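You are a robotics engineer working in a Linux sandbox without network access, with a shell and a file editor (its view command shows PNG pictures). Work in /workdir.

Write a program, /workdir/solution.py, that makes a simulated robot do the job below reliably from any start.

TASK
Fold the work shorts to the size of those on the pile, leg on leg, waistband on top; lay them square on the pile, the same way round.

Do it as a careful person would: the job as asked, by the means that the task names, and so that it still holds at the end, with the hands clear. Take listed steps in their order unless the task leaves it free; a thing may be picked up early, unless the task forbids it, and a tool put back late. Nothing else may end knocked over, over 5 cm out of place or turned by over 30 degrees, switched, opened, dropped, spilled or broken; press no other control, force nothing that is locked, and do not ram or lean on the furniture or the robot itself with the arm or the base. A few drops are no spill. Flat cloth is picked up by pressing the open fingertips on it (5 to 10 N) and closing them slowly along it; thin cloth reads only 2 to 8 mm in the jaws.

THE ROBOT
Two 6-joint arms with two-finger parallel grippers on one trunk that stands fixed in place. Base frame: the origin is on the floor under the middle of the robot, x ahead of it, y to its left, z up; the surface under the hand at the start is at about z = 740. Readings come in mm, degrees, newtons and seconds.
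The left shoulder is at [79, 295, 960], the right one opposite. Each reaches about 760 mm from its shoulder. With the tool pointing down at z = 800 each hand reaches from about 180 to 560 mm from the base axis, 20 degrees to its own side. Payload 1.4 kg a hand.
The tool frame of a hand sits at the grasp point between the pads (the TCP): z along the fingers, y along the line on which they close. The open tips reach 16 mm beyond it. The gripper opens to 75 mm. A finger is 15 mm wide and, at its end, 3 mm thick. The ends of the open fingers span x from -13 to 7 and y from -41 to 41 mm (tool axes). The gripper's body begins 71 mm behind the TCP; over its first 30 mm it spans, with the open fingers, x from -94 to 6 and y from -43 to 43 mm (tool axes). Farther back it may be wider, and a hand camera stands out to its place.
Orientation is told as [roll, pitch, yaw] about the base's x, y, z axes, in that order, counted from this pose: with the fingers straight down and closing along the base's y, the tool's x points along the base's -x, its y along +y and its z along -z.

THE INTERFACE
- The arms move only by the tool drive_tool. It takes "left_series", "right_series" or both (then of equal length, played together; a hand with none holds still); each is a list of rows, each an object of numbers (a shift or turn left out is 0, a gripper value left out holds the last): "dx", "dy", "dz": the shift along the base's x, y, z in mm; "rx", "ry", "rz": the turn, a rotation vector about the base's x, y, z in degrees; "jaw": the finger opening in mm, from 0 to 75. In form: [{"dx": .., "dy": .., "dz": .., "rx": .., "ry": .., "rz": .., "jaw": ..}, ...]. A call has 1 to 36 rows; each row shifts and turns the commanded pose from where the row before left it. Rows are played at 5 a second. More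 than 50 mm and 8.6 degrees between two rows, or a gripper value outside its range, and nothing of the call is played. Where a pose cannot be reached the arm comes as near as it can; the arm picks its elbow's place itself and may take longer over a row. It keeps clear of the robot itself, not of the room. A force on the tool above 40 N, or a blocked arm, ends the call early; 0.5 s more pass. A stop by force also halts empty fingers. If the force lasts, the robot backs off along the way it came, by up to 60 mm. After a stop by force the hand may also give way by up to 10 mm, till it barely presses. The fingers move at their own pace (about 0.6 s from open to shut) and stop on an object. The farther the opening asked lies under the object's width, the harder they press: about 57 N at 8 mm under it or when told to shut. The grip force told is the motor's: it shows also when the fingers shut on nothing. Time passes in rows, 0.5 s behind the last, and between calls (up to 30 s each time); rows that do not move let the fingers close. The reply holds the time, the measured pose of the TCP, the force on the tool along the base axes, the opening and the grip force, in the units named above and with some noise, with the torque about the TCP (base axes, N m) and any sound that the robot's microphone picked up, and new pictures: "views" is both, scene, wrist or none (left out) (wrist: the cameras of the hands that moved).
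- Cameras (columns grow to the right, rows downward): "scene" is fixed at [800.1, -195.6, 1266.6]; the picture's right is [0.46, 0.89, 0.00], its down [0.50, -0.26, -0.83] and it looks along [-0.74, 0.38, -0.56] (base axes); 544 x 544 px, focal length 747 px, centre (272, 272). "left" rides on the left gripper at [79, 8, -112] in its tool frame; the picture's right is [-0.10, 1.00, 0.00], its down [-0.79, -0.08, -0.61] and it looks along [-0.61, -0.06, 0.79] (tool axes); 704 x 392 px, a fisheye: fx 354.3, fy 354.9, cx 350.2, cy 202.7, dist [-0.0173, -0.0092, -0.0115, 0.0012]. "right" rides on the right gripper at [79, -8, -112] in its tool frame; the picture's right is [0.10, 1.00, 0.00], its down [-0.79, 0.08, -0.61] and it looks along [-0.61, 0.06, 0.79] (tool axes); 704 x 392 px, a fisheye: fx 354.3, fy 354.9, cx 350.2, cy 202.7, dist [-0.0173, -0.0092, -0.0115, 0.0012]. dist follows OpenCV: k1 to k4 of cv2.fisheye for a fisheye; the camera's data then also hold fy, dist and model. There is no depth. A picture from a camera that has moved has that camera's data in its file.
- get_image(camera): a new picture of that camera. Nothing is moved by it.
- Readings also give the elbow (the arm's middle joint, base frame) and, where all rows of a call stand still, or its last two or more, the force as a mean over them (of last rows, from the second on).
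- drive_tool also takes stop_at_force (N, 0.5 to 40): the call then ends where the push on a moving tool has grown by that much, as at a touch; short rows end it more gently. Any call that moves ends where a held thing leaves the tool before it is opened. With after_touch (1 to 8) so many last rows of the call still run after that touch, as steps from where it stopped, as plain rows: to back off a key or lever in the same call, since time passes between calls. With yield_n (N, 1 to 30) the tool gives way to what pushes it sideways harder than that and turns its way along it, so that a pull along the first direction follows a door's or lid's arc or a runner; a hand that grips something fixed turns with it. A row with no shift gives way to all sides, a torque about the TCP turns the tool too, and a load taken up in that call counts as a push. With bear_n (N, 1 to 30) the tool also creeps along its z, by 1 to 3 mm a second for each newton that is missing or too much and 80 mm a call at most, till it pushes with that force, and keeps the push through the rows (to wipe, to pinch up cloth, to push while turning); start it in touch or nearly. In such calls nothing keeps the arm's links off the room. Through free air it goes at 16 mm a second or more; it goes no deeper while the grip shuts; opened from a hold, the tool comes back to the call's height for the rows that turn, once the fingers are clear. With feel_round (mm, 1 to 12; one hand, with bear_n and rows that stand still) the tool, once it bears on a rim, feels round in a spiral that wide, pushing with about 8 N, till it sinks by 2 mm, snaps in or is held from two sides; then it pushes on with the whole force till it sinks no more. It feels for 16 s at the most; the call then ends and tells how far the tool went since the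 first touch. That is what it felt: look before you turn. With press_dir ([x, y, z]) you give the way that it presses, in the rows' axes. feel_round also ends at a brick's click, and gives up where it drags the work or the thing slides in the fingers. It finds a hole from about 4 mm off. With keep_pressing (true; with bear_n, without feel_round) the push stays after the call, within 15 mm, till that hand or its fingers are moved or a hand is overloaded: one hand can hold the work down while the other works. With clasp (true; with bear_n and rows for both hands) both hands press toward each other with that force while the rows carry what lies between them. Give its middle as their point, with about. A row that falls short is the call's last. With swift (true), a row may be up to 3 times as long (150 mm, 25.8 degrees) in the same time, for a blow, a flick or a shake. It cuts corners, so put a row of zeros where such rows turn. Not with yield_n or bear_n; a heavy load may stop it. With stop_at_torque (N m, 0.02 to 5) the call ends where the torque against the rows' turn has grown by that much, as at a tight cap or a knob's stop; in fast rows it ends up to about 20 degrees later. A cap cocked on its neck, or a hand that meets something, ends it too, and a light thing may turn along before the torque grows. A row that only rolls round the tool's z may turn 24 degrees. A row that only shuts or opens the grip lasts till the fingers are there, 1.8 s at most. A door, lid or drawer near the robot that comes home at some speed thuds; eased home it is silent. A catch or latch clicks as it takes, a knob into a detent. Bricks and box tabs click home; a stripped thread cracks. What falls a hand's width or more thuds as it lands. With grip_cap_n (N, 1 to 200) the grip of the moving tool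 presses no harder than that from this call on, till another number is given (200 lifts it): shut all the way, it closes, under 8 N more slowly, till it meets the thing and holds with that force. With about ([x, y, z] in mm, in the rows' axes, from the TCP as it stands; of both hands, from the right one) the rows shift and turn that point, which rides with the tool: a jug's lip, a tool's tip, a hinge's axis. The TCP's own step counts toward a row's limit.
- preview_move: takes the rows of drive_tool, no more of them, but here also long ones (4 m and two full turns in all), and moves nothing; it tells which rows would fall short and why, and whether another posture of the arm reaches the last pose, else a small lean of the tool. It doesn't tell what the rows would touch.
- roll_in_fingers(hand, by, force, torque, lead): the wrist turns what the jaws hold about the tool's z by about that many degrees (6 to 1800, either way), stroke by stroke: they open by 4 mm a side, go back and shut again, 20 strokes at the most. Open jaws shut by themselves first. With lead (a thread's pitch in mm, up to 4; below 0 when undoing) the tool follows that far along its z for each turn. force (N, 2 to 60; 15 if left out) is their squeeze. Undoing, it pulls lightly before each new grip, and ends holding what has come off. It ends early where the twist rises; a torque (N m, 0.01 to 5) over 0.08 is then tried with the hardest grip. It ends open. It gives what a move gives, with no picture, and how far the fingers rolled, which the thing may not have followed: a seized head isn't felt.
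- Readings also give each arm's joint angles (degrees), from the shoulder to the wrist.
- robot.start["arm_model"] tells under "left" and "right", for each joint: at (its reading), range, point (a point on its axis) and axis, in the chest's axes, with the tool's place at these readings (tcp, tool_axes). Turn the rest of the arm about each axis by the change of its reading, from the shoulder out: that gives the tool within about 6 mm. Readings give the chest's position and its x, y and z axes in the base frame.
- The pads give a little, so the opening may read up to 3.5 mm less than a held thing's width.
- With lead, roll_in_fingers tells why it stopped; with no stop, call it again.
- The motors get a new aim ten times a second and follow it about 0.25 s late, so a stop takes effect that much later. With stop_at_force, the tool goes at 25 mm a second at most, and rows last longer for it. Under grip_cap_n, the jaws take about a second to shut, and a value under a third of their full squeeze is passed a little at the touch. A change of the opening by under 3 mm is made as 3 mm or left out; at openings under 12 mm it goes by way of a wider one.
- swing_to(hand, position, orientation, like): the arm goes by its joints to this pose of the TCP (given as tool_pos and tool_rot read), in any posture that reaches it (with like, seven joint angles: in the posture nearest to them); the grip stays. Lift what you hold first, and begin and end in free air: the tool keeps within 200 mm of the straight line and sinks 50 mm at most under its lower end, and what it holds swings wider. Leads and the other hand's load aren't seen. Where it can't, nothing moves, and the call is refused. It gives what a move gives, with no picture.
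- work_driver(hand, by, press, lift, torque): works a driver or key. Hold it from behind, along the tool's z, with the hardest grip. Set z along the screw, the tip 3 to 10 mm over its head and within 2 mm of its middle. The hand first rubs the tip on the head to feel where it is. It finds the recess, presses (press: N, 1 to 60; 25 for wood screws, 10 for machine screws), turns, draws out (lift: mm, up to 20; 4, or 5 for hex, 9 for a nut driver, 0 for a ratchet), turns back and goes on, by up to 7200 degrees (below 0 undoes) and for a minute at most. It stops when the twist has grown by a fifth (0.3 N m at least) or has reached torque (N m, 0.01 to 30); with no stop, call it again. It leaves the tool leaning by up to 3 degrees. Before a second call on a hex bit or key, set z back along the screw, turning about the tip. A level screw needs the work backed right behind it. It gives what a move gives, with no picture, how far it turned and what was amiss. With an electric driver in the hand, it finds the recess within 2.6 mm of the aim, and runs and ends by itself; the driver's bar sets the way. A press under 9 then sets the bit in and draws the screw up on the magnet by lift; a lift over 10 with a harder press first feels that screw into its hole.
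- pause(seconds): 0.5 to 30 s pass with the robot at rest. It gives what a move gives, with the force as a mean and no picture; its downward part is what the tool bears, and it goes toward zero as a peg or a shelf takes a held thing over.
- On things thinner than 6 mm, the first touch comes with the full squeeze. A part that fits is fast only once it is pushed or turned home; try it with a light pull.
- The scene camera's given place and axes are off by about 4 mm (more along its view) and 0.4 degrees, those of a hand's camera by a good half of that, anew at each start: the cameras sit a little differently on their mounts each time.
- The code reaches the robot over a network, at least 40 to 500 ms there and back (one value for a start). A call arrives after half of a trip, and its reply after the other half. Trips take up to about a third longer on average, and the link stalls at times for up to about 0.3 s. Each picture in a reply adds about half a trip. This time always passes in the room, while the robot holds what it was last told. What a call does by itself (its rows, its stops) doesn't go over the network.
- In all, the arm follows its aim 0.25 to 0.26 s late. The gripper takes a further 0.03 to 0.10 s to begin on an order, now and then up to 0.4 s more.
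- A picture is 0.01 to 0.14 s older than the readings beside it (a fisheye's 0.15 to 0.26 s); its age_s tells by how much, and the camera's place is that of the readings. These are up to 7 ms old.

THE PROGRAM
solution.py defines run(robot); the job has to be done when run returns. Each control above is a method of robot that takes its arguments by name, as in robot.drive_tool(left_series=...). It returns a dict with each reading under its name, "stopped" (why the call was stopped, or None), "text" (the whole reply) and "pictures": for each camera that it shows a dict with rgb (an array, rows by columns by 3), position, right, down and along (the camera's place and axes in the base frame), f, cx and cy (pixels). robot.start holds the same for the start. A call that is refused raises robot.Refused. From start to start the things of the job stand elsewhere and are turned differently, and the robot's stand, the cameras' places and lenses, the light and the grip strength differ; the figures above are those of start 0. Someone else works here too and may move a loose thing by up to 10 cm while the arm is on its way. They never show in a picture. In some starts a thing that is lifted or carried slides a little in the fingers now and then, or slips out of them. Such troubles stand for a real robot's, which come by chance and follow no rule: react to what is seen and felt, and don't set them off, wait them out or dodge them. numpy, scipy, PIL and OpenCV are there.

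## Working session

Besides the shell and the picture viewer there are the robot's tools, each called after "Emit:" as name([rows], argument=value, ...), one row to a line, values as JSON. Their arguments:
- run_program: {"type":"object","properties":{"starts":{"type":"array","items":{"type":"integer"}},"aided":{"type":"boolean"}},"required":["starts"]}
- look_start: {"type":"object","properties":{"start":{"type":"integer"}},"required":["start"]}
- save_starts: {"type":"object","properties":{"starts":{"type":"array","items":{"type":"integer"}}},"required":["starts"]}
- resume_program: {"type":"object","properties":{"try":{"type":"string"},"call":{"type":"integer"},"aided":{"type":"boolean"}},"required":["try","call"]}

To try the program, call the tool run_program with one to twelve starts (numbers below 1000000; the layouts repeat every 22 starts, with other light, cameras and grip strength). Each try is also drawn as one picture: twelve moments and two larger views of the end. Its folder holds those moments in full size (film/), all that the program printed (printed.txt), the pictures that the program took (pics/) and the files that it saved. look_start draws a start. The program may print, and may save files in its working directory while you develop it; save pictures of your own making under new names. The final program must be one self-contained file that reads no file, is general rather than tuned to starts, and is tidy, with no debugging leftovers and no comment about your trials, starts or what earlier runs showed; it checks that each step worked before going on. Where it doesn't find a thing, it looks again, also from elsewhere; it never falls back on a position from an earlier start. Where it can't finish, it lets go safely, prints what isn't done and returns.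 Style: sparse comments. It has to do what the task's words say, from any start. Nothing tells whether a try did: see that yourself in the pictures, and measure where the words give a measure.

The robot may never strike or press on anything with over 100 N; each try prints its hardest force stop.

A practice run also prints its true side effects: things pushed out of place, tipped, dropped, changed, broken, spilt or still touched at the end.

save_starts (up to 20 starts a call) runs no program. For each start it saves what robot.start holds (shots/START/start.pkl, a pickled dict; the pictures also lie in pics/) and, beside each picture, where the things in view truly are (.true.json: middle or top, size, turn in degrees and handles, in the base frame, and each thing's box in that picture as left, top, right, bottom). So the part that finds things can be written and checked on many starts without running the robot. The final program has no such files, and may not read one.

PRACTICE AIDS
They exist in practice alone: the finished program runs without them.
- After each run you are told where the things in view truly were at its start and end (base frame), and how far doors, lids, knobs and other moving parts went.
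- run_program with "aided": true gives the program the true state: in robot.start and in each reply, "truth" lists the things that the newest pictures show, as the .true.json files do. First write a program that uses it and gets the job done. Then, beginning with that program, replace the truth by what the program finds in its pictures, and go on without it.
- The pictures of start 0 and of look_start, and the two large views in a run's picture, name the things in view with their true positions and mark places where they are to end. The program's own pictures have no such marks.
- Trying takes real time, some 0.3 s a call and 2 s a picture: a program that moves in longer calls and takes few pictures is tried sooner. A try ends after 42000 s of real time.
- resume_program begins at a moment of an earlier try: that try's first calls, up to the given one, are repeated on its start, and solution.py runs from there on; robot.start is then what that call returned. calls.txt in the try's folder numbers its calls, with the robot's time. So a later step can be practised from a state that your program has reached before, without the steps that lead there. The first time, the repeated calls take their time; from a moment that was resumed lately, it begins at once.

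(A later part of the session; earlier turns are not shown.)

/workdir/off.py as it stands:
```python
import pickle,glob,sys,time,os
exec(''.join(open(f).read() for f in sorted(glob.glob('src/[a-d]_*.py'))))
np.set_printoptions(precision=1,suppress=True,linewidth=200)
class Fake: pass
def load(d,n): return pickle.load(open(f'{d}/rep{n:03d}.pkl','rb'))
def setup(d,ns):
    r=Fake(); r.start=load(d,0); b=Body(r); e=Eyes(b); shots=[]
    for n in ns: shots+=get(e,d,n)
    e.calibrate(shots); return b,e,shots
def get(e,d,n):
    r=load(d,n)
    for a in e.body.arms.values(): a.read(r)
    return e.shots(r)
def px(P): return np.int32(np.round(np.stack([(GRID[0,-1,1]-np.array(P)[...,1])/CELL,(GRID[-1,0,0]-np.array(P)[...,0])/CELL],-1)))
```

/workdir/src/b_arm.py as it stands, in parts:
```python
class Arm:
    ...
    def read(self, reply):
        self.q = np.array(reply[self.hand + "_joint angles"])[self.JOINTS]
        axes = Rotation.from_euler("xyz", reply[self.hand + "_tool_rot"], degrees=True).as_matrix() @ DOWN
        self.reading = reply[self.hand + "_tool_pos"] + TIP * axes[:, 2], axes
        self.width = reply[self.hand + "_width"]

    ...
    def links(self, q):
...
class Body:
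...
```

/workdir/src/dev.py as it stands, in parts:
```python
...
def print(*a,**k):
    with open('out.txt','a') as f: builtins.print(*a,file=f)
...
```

```bash
cd /workdir && cat runs/009_start2/out.txt | cut -c1-260; echo ======; cat runs/009_start5/out.txt | cut -c1-260
```

```text
   T [[190, 297, 747], [190, -337, 746], [670, -218, 747], [669, 175, 751]] neck [670 -20 742] top 758.0 open 1.0
#1 t 3.8 real 7 rows 9 
    l [517.7 203.3 935.7] err[-2.3  3.3  0.8][0.3 0.2 1.1] F[-6.5, 1.5, -2.0] w75.0 g0.1
    r [ 517.6 -201.   936.9] err[-2.3 -1.1  1.9][-0.2  0.2 -0.2] F[-7.5, -1.4, -2.7] w75.0 g0.1
   T [[190, 297, 747], [190, -337, 746], [670, -218, 747], [669, 175, 751]] neck [670 -20 742] top 758.0 open 1.0
#2 t 7.8 real 12 rows 11 
    l [299.3 450.2 957.7] err[-0.7  0.2 -2.3][-0.3  0.5  0.5] F[2.9, 1.1, 1.1] w75.0 g0.0
    r [ 299.1 -449.6  956.6] err[-1.   0.4 -3.4][ 0.3  0.7 -0.3] F[4.7, -0.4, 2.0] w75.0 g0.1
   T [[190, 297, 747], [190, -337, 746], [670, -218, 747], [669, 175, 751]] neck [670 -20 742] top 758.0 open 1.0
#3 t 12.5 real 17 rows 14 
    l [308.8 230.8 958.9] err[-1.2  0.8 -1.1][0.2 0.5 0.4] F[4.6, -0.7, 2.0] w75.0 g0.1
    r [ 308.2 -230.   958. ] err[-1.8 -0.  -2. ][-0.1  0.5 -0.2] F[4.5, 0.2, 1.5] w75.0 g0.0
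   T [[190, 297, 747], [190, -337, 746], [670, -218, 747], [669, 175, 751]] neck [670 -20 742] top 758.0 open 1.0
[198. -18.] -0.006765320897102356 479.99184933229117 183.97968945193145 1.0 [np.float64(318.9998796990936), np.float64(311.9675828812558), np.float64(287.00011607641756), np.float64(267.99976197749555), np.float64(223.9323965116614), np.float64(199.00011668987
right [248.1 269.9 742. ] 70.0 27.999999999999996 [ 73.5 279.4]
left [598.  169.2 742. ] -10.0 19.999999999999993 [395.7 162.7]
#4 t 17.6 real 21 rows 13 
    l [597.  170.5 857. ] err[-1.   1.2 -5. ][ 0.1  0.4 -0.1] F[4.4, -0.6, 0.5] w50.0 g0.0
    r [327.9  -1.1 900.1] err[-2.  -1.2  0.1][-0.1  0.2  0.4] F[-3.4, -5.0, -0.9] w50.0 g0.2
   T [[190, 297, 747], [190, -337, 746], [670, -218, 747], [669, 175, 751]] neck [670 -20 742] top 758.0 open 1.0
#5 t 19.0 real 24 rows 9 
    r [330.5  89.1 882.5] err[  82.5 -180.9   95.5][ -4.5   2.9 -17.6] F[-3.8, -6.8, -1.6] w50.0 g0.0
    l [597.1 170.2 832.5] err[-1.   0.9 45.5][0.2 1.1 0.2] F[4.6, -1.5, 0.5] w50.0 g0.0
    !! right hand out of reach, approached as far as the arm can: row 3 (row 3: the arm would meet the other arm; short by 26.0 mm and 2.0 degrees)
   T [[190, 297, 747], [190, -337, 746], [670, -218, 747], [669, 175, 751]] neck [670 -20 742] top 758.0 open 1.0
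[268, 242]
#6 t 21.2 real 26 rows 17 
    l [596.  167.2 813.6] err[-2.  -2.1 61.6][ 0.6  1.7 -1.2] F[9.3, -3.1, 0.3] w50.0 g0.0
    r [332.5  85.3 880. ] err[  84.5 -184.6  128. ][ -5.4   2.6 -17.5] F[-3.4, -5.7, -1.7] w50.0 g0.0
    !! right hand out of reach, approached as far as the arm can: row 1 (row 1: the arm would meet the other arm; short by 18.0 mm and 1.0 degrees)
   T [[190, 297, 747], [190, -337, 746], [670, -218, 747], [669, 175, 751]] neck [670 -20 742] top 758.0 open 1.0
#7 t 22.2 real 27 rows 36 
    l [594.7 169.5 808.1] err[-3.3  0.2 66.1][ 0.6  1.9 -1. ] F[5.3, -0.4, -0.7] w50.0 g0.0
    r [333.7  87.1 880.3] err[  85.7 -182.8  138.3][ -5.2   2.5 -17.5] F[-4.6, -6.1, -1.3] w50.0 g0.1
    !! right hand out of reach, approached as far as the arm can: row 1 (row 1: the arm would meet the other arm; short by 6.0 mm and 0.0 degrees)
   T [[190, 297, 747], [190, -337, 746], [670, -218, 747], [669, 175, 751]] neck [670 -20 742] top 758.0 open 1.0
#8 t 24.6 real 29 rows 7 
    r [334.   87.5 880.9] err[0.3 0.4 0.5][ 0.1 -0.1 -0. ] F[-3.6, -5.6, -1.4] w0.0 g38.4
    l [594.9 170.4 808.5] err[0.2 0.9 0.4][-0.   0.   0.2] F[-2.9, 0.3, -1.3] w0.0 g38.2
   T [[190, 297, 747], [190, -337, 746], [670, -218, 747], [669, 175, 751]] neck [670 -20 742] top 758.0 open 1.0
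#9 t 25.7 real 30 rows 24 
    l [593.6 169.6 803.6] err[-4.4  0.3 36.6][ 0.5  1.9 -0.7] F[9.0, -2.5, -0.1] w0.0 g38.7
    r [333.3  87.9 880.1] err[  85.3 -182.   113.1][ -5.2   2.5 -17.4] F[-4.2, -6.8, -1.3] w0.0 g38.4
    !! right hand out of reach, approached as far as the arm can: row 1 (row 1: the arm would meet the other arm; short by 15.0 mm and 1.0 degrees)
   T [[190, 297, 747], [190, -337, 746], [670, -218, 747], [669, 175, 751]] neck [670 -20 742] top 758.0 open 1.0
#10 t 26.8 real 32 rows 13 
    l [596.3 176.5 809.6] err[  0.6 -70.7 -31.3][0.9 4.8 0. ] F[10.3, -2.3, 0.0] w0.0 g38.8
    r [333.3  87.9 880.1] err[  59.8 -243.3  -33.1][-23.3  15.1  -7.3] F[-3.9, -5.8, -1.6] w0.0 g38.4
    !! right hand out of reach, approached as far as the arm can: row 1 (row 1: the arm would meet the other arm; short by 24.0 mm and 3.0 degrees)
   T [[190, 297, 747], [190, -337, 746], [670, -218, 747], [669, 175, 751]] neck [670 -20 742] top 758.0 open 1.0
lower [198. -18.] -0.0067653208971008546
#11 t 28.3 real 34 rows 14 
    l [596.1 147.6 826.6] err[  2.4 165.6 -68. ][ 4.8 17.1  8.3] F[8.1, -2.4, 0.3] w0.0 g38.8
    r [314.8  89.5 891.5] err[  43.3  107.5 -113.9][-5.8  8.4 34.7] F[3.9, 4.9, 1.6] w0.0 g39.1
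    !! left hand out of reach, approached as far as the arm can: row 2 (row 2: the arm would meet the other arm; short by 5.0 mm and 0.0 degrees)
   T [[190, 297, 747], [190, -337, 746], [670, -218, 747], [669, 175, 751]] neck [670 -20 742] top 758.0 open 1.0
lower [198. -18.] -0.0067653208971008546
#12 t 33.9 real 39 rows 20 
    l [ 597.5 -140.2  816.2] err[ 3.8 -0.1 19.2][-1.  -1.6  0.7] F[-4.4, 5.0, 0.6] w0.0 g38.8
    r [ 271.6 -225.4  845.7] err[0.1 2.1 7.9][-1.5 -1.1 -1.5] F[-0.6, 1.3, 2.3] w0.0 g38.4
   T [[190, 297, 747], [190, -337, 746], [670, -218, 747], [669, 175, 751]] neck [670 -20 742] top 758.0 open 1.0
lower [198. -18.] -0.0067653208971008546
======
   T [[190, 297, 747], [190, -337, 746], [670, -218, 747], [669, 175, 751]] neck [670 -20 742] top 758.0 open 1.0
#1 t 3.5 real 6 rows 7 
    l [518.4 202.9 937. ] err[-1.6  2.9  2. ][0.2 0.2 0.9] F[-7.0, 0.8, -1.7] w75.0 g0.1
    r [ 518.7 -201.3  937.3] err[-1.3 -1.4  2.3][-0.  -0.1 -0.8] F[-7.6, -0.1, -2.9] w75.0 g0.1
   T [[190, 297, 747], [190, -337, 746], [670, -218, 747], [669, 175, 751]] neck [670 -20 742] top 758.0 open 1.0
#2 t 7.8 real 11 rows 11 
    l [300.  448.7 956.4] err[-0.  -1.3 -3.6][-0.4  0.4  0.3] F[5.0, 1.9, 0.4] w75.0 g0.2
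    r [ 300.8 -450.9  958.5] err[ 0.8 -0.9 -1.5][ 0.3  0.4 -0.3] F[5.7, -1.9, 0.9] w75.0 g0.1
   T [[190, 297, 747], [190, -337, 746], [670, -218, 747], [669, 175, 751]] neck [670 -20 742] top 758.0 open 1.0
#3 t 13.0 real 16 rows 14 
    l [308.9 230.8 957.7] err[-1.1  0.8 -2.3][0.4 0.5 0.4] F[3.1, -1.9, 2.6] w75.0 g0.1
    r [ 308.7 -230.9  960.4] err[-1.3 -0.9  0.4][ 0.1  0.4 -0.2] F[3.3, 1.3, 1.5] w75.0 g0.0
   T [[190, 297, 747], [190, -337, 746], [670, -218, 747], [669, 175, 751]] neck [670 -20 742] top 758.0 open 1.0
[181.  -21.1] -0.2209487110376358 479.9732933473492 184.98705562331958 1.0 [np.float64(315.15993615686654), np.float64(309.47619514964373), np.float64(286.14917112221514), np.float64(266.21692671151845), np.float64(223.0099107138596), np.float64(198.7958732611
right [232.1 261.5 742. ] -254.0 48.00000000000001 [ 78.8 291.1]
left [581.7 158.9 742. ] -10.0 19.999999999999993 [394.9 151.9]
#4 t 18.2 real 21 rows 13 
    l [579.  161.5 863.6] err[-2.7  2.7  1.6][ 0.6  0.2 -1.7] F[-8.8, 3.1, -1.6] w60.1 g0.1
    r [327.9  -4.9 901.5] err[-2.1 -4.9  1.5][-0.9  0.2  1.8] F[-3.5, -3.2, -1.2] w60.1 g0.0
   T [[190, 297, 747], [190, -337, 746], [670, -218, 747], [669, 175, 751]] neck [670 -20 742] top 758.0 open 1.0
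#5 t 20.5 real 24 rows 11 
    r [295.9 154.4 838.4] err[  63.8 -107.1   51.4][-14.8   4.5 -26.7] F[-3.2, -5.9, 0.0] w60.1 g0.2
    l [583.2 158.6 826.7] err[ 1.5 -0.2 39.7][ 0.1 -0.  -0.1] F[1.4, -0.4, 1.9] w60.1 g0.1
    !! right hand out of reach, approached as far as the arm can: row 6 (row 6: the arm would meet the other arm; short by 11.0 mm and 3.0 degrees)
   T [[190, 297, 747], [190, -337, 746], [670, -218, 747], [669, 175, 751]] neck [670 -20 742] top 758.0 open 1.0
[215, 242]
#6 t 24.9 real 30 rows 11 
    l [579.  159.4 743.8] err[-2.8  0.5 -8.2][0.2 1.2 0.5] F[0.6, -1.2, 3.5] w60.1 g0.4
    r [234.4 270.5 754. ] err[2.3 9.  2. ][ 1.3 -0.3  1.2] F[-3.2, -7.1, 2.2] w60.1 g0.1
   T [[190, 297, 746], [190, -337, 746], [670, -219, 746], [669, 175, 750]] neck [670 -20 742] top 758.0 open 1.0
#7 t 25.9 real 42 rows 1 
    r [235. 275. 758.] err[ 2.9 13.5  6. ][ 2.4 -0.8  1.4] F[1.1, 1.4, 1.1] w60.1 g0.1
    l [579.8 159.5 744.6] err[-2.   0.6 -7.4][0.1 0.6 0.5] F[6.0, -2.8, 5.5] w60.1 g0.2
   T [[190, 298, 745], [190, -337, 745], [670, -219, 746], [669, 175, 750]] neck [670 -20 742] top 758.0 open 1.0
#8 t 27.3 real 56 rows 3 
    l [578.6 159.5 741.6] err[-3.2  0.6 -0.4][0.1 0.8 0.5] F[-3.9, 0.4, 10.3] w60.1 g0.3
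    r [234.  272.2 747.9] err[ 2.  10.7  5.8][ 1.7 -0.5  1.3] F[1.1, -1.5, 5.4] w60.1 g0.1
    !! right hand out of reach, approached as far as the arm can: row 2 (row 2: the arm would meet the robot's body; short by 18.0 mm and 3.0 degrees)
   T [[190, 297, 744], [190, -338, 745], [670, -219, 745], [669, 175, 750]] neck [670 -20 742] top 757.0 open 1.0
#9 t 35.4 real 153 rows 7 
    r [232.8 271.4 746.3] err[-1.2 -0.8 -1.6][-0.3  0.1 -0. ] F[-0.2, -1.2, 5.7] w2.2 g50.0
    l [579.2 158.3 741.7] err[ 0.6 -1.2  0.1][-0.3 -0.1 -0.1] F[-3.6, 0.2, 11.1] w4.0 g49.0
   T [[203, 286, 754], [210, -325, 744], [684, -187, 745], [647, 195, 759]] neck [676   9 742] top 771.0 open 0.96
#10 t 37.2 real 168 rows 3 
    l [579.  158.5 744.2] err[ -2.7  -0.4 -22.8][-0.2  0.7  0.2] F[1.5, -1.5, 4.6] w4.0 g50.0
    r [231.3 259.7 748.2] err[ -0.8  -1.8 -18.8][-0.2 -0.3  0.2] F[2.9, 6.0, 0.9] w2.0 g50.4
   T [[203, 279, 753], [210, -325, 744], [684, -187, 745], [647, 196, 759]] neck [676   9 742] top 771.0 open 0.95
#11 t 38.6 real 185 rows 9 
    l [568.6 184.3 744.7] err[-26.3 -55.1 -89.5][ 0.5  6.7 -0. ] F[7.1, -3.2, 0.4] w4.0 g50.0
    r [232.  259.5 761.2] err[ -46.7  -80.1 -159.2][-8.2  4.1 36. ] F[1.1, 1.0, -1.6] w2.0 g50.1
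    !! right hand out of reach, approached as far as the arm can: row 3 (row 3: the arm would meet the other arm; short by 14.0 mm and 5.0 degrees)
   T [[201, 273, 756], [229, -321, 744], [694, -158, 746], [633, 224, 757]] neck [676  39 742] top 770.0 open 0.96
lower [189.4  -6.9] 5.168003116071808
#12 t 40.6 real 212 rows 19 
    l [559.9 176.5 757. ] err[ -22.8  147.8 -104.5][ 4.2 12.2  8.8] F[6.8, -1.5, -1.6] w4.0 g50.3
    r [236.5 243.1 800.2] err[ -31.4  242.9 -172.6][10.  -5.1 70.9] F[3.4, 4.9, -2.0] w2.0 g50.2
    !! right hand out of reach, approached as far as the arm can: row 3 (row 3: the arm would meet the other arm; short by 18.0 mm and 5.0 degrees)
   T [[212, 248, 794], [231, -321, 743], [696, -154, 746], [623, 222, 770]] neck [674  44 742] top 805.0 open 0.94
lower [188.6  -7.4] 5.757801614964535
#13 t 47.7 real 287 rows 28 
    l [581.2 -82.5 805.1] err[-11.8  -1.4  12. ][0.2 1.6 0.5] F[-7.8, 5.5, -1.4] w4.0 g50.0
    r [ 288.  -217.3  847.7] err[-0.9 -0.6  5.8][ 0.4 -0.4 -0.9] F[-0.6, 1.6, 1.7] w2.0 g50.6
   T [[286, -196, 852], [231, -321, 743], [696, -155, 745], [647, -57, 836]] neck [676  30 755] top 867.0 open 0.53
lower [191.   -8.2] 5.045853169941408
#14 t 50.7 real 323 rows 8 
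    l [ 586.6 -127.2  772.1] err[-11.2  -2.4  14.1][0.1 1.5 0.5] F[-8.5, 7.2, 1.9] w4.0 g49.7
    r [ 298.1 -288.8  766.1] err[3.  2.4 8.1][ 1.2 -0.7 -0.8] F[1.0, 1.8, 1.8] w2.0 g50.0
   T [[303, -267, 771], [231, -321, 743], [697, -156, 745], [647, -103, 807]] neck [676  -2 765] top 813.0 open 0.5
lower [194.8 -11.2] 3.663260511864645
#15 t 52.8 real 348 rows 2 
    l [ 592.9 -132.9  779.3] err[-4.8 -8.1 21.3][-0.7 -0.7 -0.3] F[-1.7, 2.1, 1.0] w49.9 g0.1
    r [ 294.6 -292.   763.4] err[-0.5 -0.8  5.4][ 1.  -0.4 -0.9] F[-0.6, 0.6, 1.6] w49.9 g0.0
   T [[305, -244, 782], [231, -321, 743], [697, -156, 745], [661, -141, 794]] neck [676   1 765] top 794.0 open 0.5
#16 t 55.1 real 365 rows 5 
    l [ 597.3 -143.7  834.8] err[-0.4 -3.9  6.8][-0.2 -0.2  0.4] F[-0.6, 1.0, -1.4] w49.9 g0.0
    r [ 295.8 -308.6  833.5] err[ 0.7 -2.4  5.5][ 0.2 -0.1 -1. ] F[3.0, 0.8, -0.1] w49.9 g0.0
   T [[295, -277, 772], [231, -321, 743], [697, -156, 745], [656, -175, 786]] neck [676   1 765] top 786.0 open 0.5
#17 t 58.7 real 372 rows 14 
    l [479.5 199.1 968. ] err[-0.5 -0.9  8. ][ 0.4 -0.2  0.7] F[6.3, -1.7, 3.2] w75.0 g0.0
    r [ 306.2 -154.4  965.2] err[-3.7 -4.4  5.2][-0.3 -0.6 -1.5] F[-4.6, -4.1, -2.7] w74.8 g0.0
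   T [[295, -277, 772], [231, -321, 743], [697, -156, 745], [656, -174, 787]] neck [676   1 765] top 787.0 open 0.5
```

```bash
cd /workdir && ls runs/009_start5 runs/009_start5/pics runs/009_start5/film; ls runs/009_start2/pics; ls runs/*.png 2>/dev/null
```

```text
runs/009_start5:
calls.txt
film
film.png
log.pkl
out.txt
pics
printed.txt
rep000.pkl
rep001.pkl
rep002.pkl
rep003.pkl
rep005.pkl
rep008.pkl
rep009.pkl
rep011.pkl
rep012.pkl
rep013.pkl
rep014.pkl
rep015.pkl
rep017.pkl
solution.py

runs/009_start5/film:
00_0s.png
01_8s.png
02_13s.png
03_18s.png
04_25s.png
05_35s.png
06_39s.png
07_41s.png
08_48s.png
09_51s.png
10_59s.png
11_59s.png

runs/009_start5/pics:
000_left.json
000_left.png
000_right.json
000_right.png
000_scene.json
000_scene.png
001_left.json
001_left.png
001_right.json
001_right.png
002_left.json
002_left.png
002_right.json
002_right.png
002_scene.json
002_scene.png
003_left.json
003_left.png
003_right.json
003_right.png
007_left.json
007_left.png
007_right.json
007_right.png
011_left.json
011_left.png
011_right.json
011_right.png
012_left.json
012_left.png
012_right.json
012_right.png
015_left.json
015_left.png
015_right.json
015_right.png
015_scene.json
015_scene.png
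016_left.json
016_left.png
016_right.json
016_right.png
016_scene.json
016_scene.png
017_left.json
017_left.png
017_right.json
017_right.png
017_scene.json
017_scene.png
018_left.json
018_left.png
018_right.json
018_right.png
018_scene.json
018_scene.png
019_left.json
019_left.png
019_right.json
019_right.png
021_left.json
021_left.png
021_right.json
021_right.png
021_scene.json
021_scene.png
000_left.json
000_left.png
000_right.json
000_right.png
000_scene.json
000_scene.png
001_left.json
001_left.png
001_right.json
001_right.png
002_left.json
002_left.png
002_right.json
002_right.png
002_scene.json
002_scene.png
003_left.json
003_left.png
003_right.json
003_right.png
006_left.json
006_left.png
006_right.json
006_right.png
009_left.json
009_left.png
009_right.json
009_right.png
012_left.json
012_left.png
012_right.json
012_right.png
012_scene.json
012_scene.png
013_left.json
013_left.png
013_right.json
013_right.png
013_scene.json
013_scene.png
014_left.json
014_left.png
014_right.json
014_right.png
014_scene.json
014_scene.png
```

View /workdir/runs/009_start5/film.png

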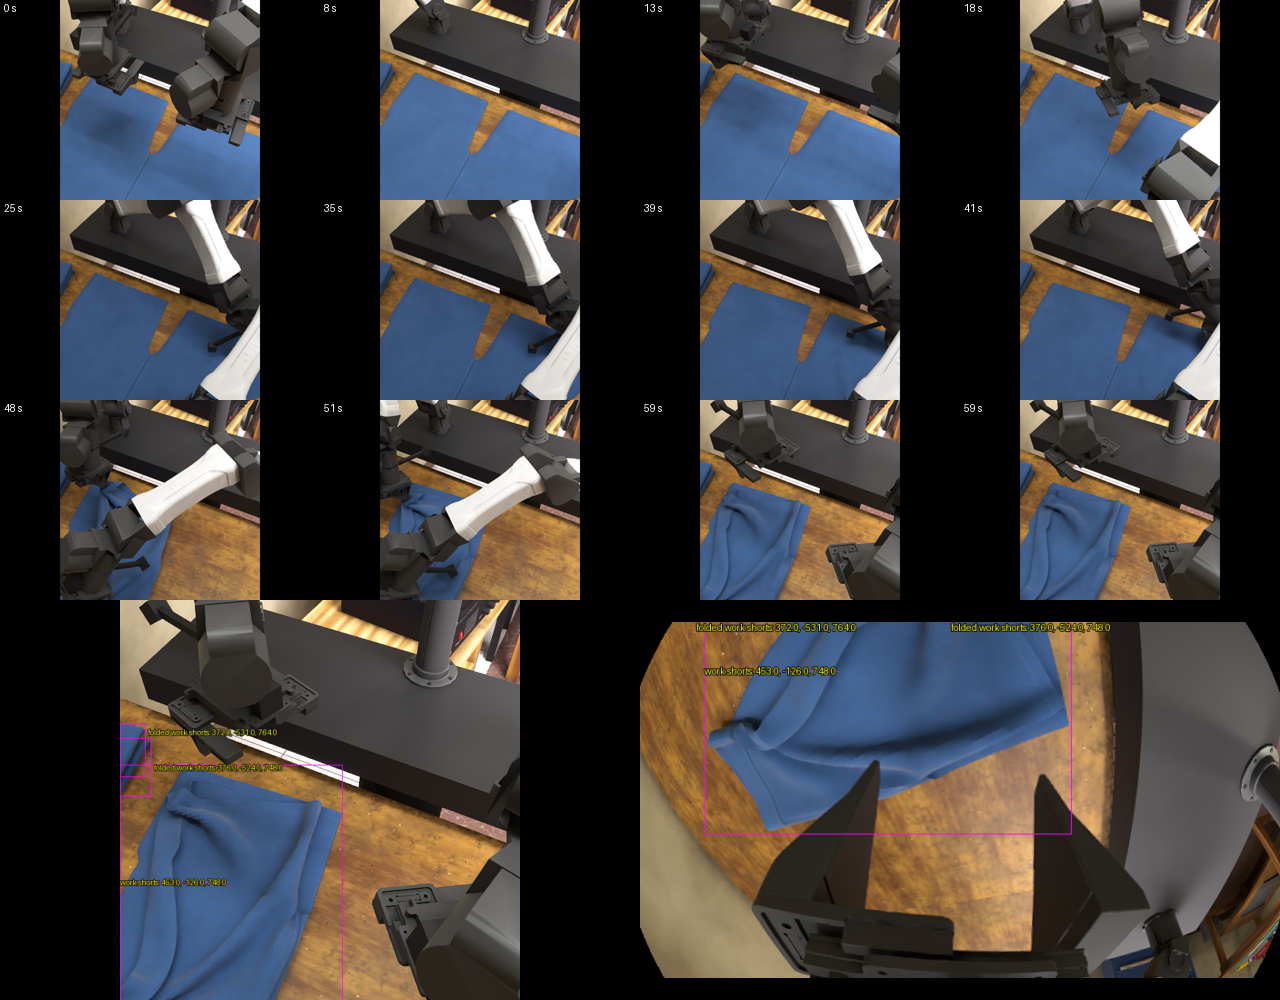

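```bash
cd /workdir && cat > t10.py <<'E'
exec(open('off.py').read())
def balls(a,q,width):
    tip,tool,pts,ax=a.links(q); half=width/2
    B=np.array([[84,0,-144,26],[-42,0,-178,42],[-42,0,-130,40],[0,0,-45,20]]+[[x,s*y,z,r] for s in (1,-1) for x,y,z,r in ([-5,30+.45*half,-85,20],[-78,35+.7*half,-90,14],[-4,half,-12,18])],float)
    B[:,:3]=tip+B[:,:3]@tool.T
    names=['cam','motor','palm','fing']+['body','rail','tip']*2
    out=[B]
    for n,(p,r) in zip(('upper','fore','w1'),((pts[1],pts[2]),(pts[2],pts[3]),(pts[3],pts[4]))):
        out.append(np.c_[np.linspace(p,r,9),np.full(9,38)]); names+=[f'{n}{i}' for i in range(9)]
    return np.vstack(out),names
for d in sorted(glob.glob('runs/00[89]*')):
    if not os.path.exists(d+'/log.pkl'): continue
    r=Fake(); r.start=load(d,0); b=Body(r)
    if d.endswith('9_start2'): a=b.arms['left']; print(a.points,a.axes,a.tip,a.limits,sep='\n')
    for i,l in enumerate(pickle.load(open(d+'/log.pkl','rb'))):
        for a in b.arms.values(): a.read(l)
        (L,n),(R,_)=[balls(a,a.q,a.width) for a in b.arms.values()]
        D=np.linalg.norm(L[:,None,:3]-R[:,:3],axis=2)-L[:,None,3]-R[:,3]
        k=np.unravel_index(D.argmin(),D.shape); hit='other arm' in l['text']
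        if hit or D.min()<70: print(d[5:],i+1,hit,round(D.min()),n[k[0]],n[k[1]])
E
python3 t10.py; python3 - <<'E'
import cv2,numpy as np,glob
ims=[]
for s in range(22):
    im=cv2.resize(cv2.imread(glob.glob(f'/workdir/shots/{s}/pics/*scene.png')[0]),(200,200),interpolation=cv2.INTER_AREA); cv2.putText(im,str(s),(5,20),0,.7,(0,255,255),2); ims.append(im)
ims+=[ims[0]*0]*2
cv2.imwrite('/workdir/tmp/a.png',np.vstack([np.hstack(ims[i:i+8]) for i in (0,8,16)]))
E
```

```text
009_start0 5 True 47 fore1 w18
009_start0 6 True 46 fore1 w18
009_start0 7 True 46 fore1 w18
009_start0 8 False 45 fore1 w18
009_start0 9 True 45 fore1 w18
009_start0 10 True 44 fore1 w18
009_start0 11 True 39 fore1 w18
[[  59.8  299.9  919.1]
 [  79.8  299.8  960. ]
 [  79.8  299.9 1224. ]
 [ 324.8  299.9 1284. ]
 [ 364.3  299.9 1210. ]
 [ 324.8  299.9 1174.7]]
[[ 0.  0. -1.]
 [-0.  1.  0.]
 [-0.  1.  0.]
 [-0.  1.  0.]
 [ 1.  0. -0.]
 [ 0.  0.  1.]]
[ 280.7  299.9 1027.7]
[[-146.  -86.    4.  -86.    4. -116.]
 [ 171.  116.  173.   86.  176.  116.]]
009_start2 5 True 68 fore2 w18
009_start2 6 True 67 fore2 w18
009_start2 7 True 67 fore2 w18
009_start2 8 False 67 fore2 w18
009_start2 9 True 66 fore2 w18
009_start2 10 True 70 fore2 w18
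009_start2 11 True 61 fore2 w18
009_start5 5 True 40 fore2 w18
009_start5 6 False 43 upper5 w18
009_start5 7 False 41 upper5 w18
009_start5 8 False 49 upper5 w18
009_start5 9 False 49 upper5 w18
009_start5 10 False 49 upper5 w18
009_start5 11 True 38 upper5 w18
009_start5 12 True 21 upper5 w18
009_start7 5 True 54 fore2 w18
009_start7 6 False 39 upper6 w18
009_start7 7 False 38 upper6 w18
009_start7 8 False 47 upper5 w18
009_start7 9 False 47 upper5 w18
009_start7 10 False 42 upper5 w18
009_start7 11 True 42 upper5 w18
009_start7 12 True 25 upper6 w18
009_start8 5 True 27 fore2 w18
009_start8 6 True 25 fore2 w18
009_start8 7 False 19 upper5 w12
009_start8 8 False 15 upper4 w13
009_start8 9 True 14 upper4 w13
009_start8 10 True 19 upper4 w13
009_start8 11 True 11 upper5 w13
009_start8 12 True 13 upper5 w14
009_start9 5 True 51 fore1 rail
009_start9 6 True 50 fore1 rail
009_start9 7 True 51 fore1 rail
009_start9 8 False 57 fore2 rail
009_start9 9 True 57 fore2 rail
009_start9 10 True 62 fore3 w18
009_start9 11 True 49 fore2 rail
```

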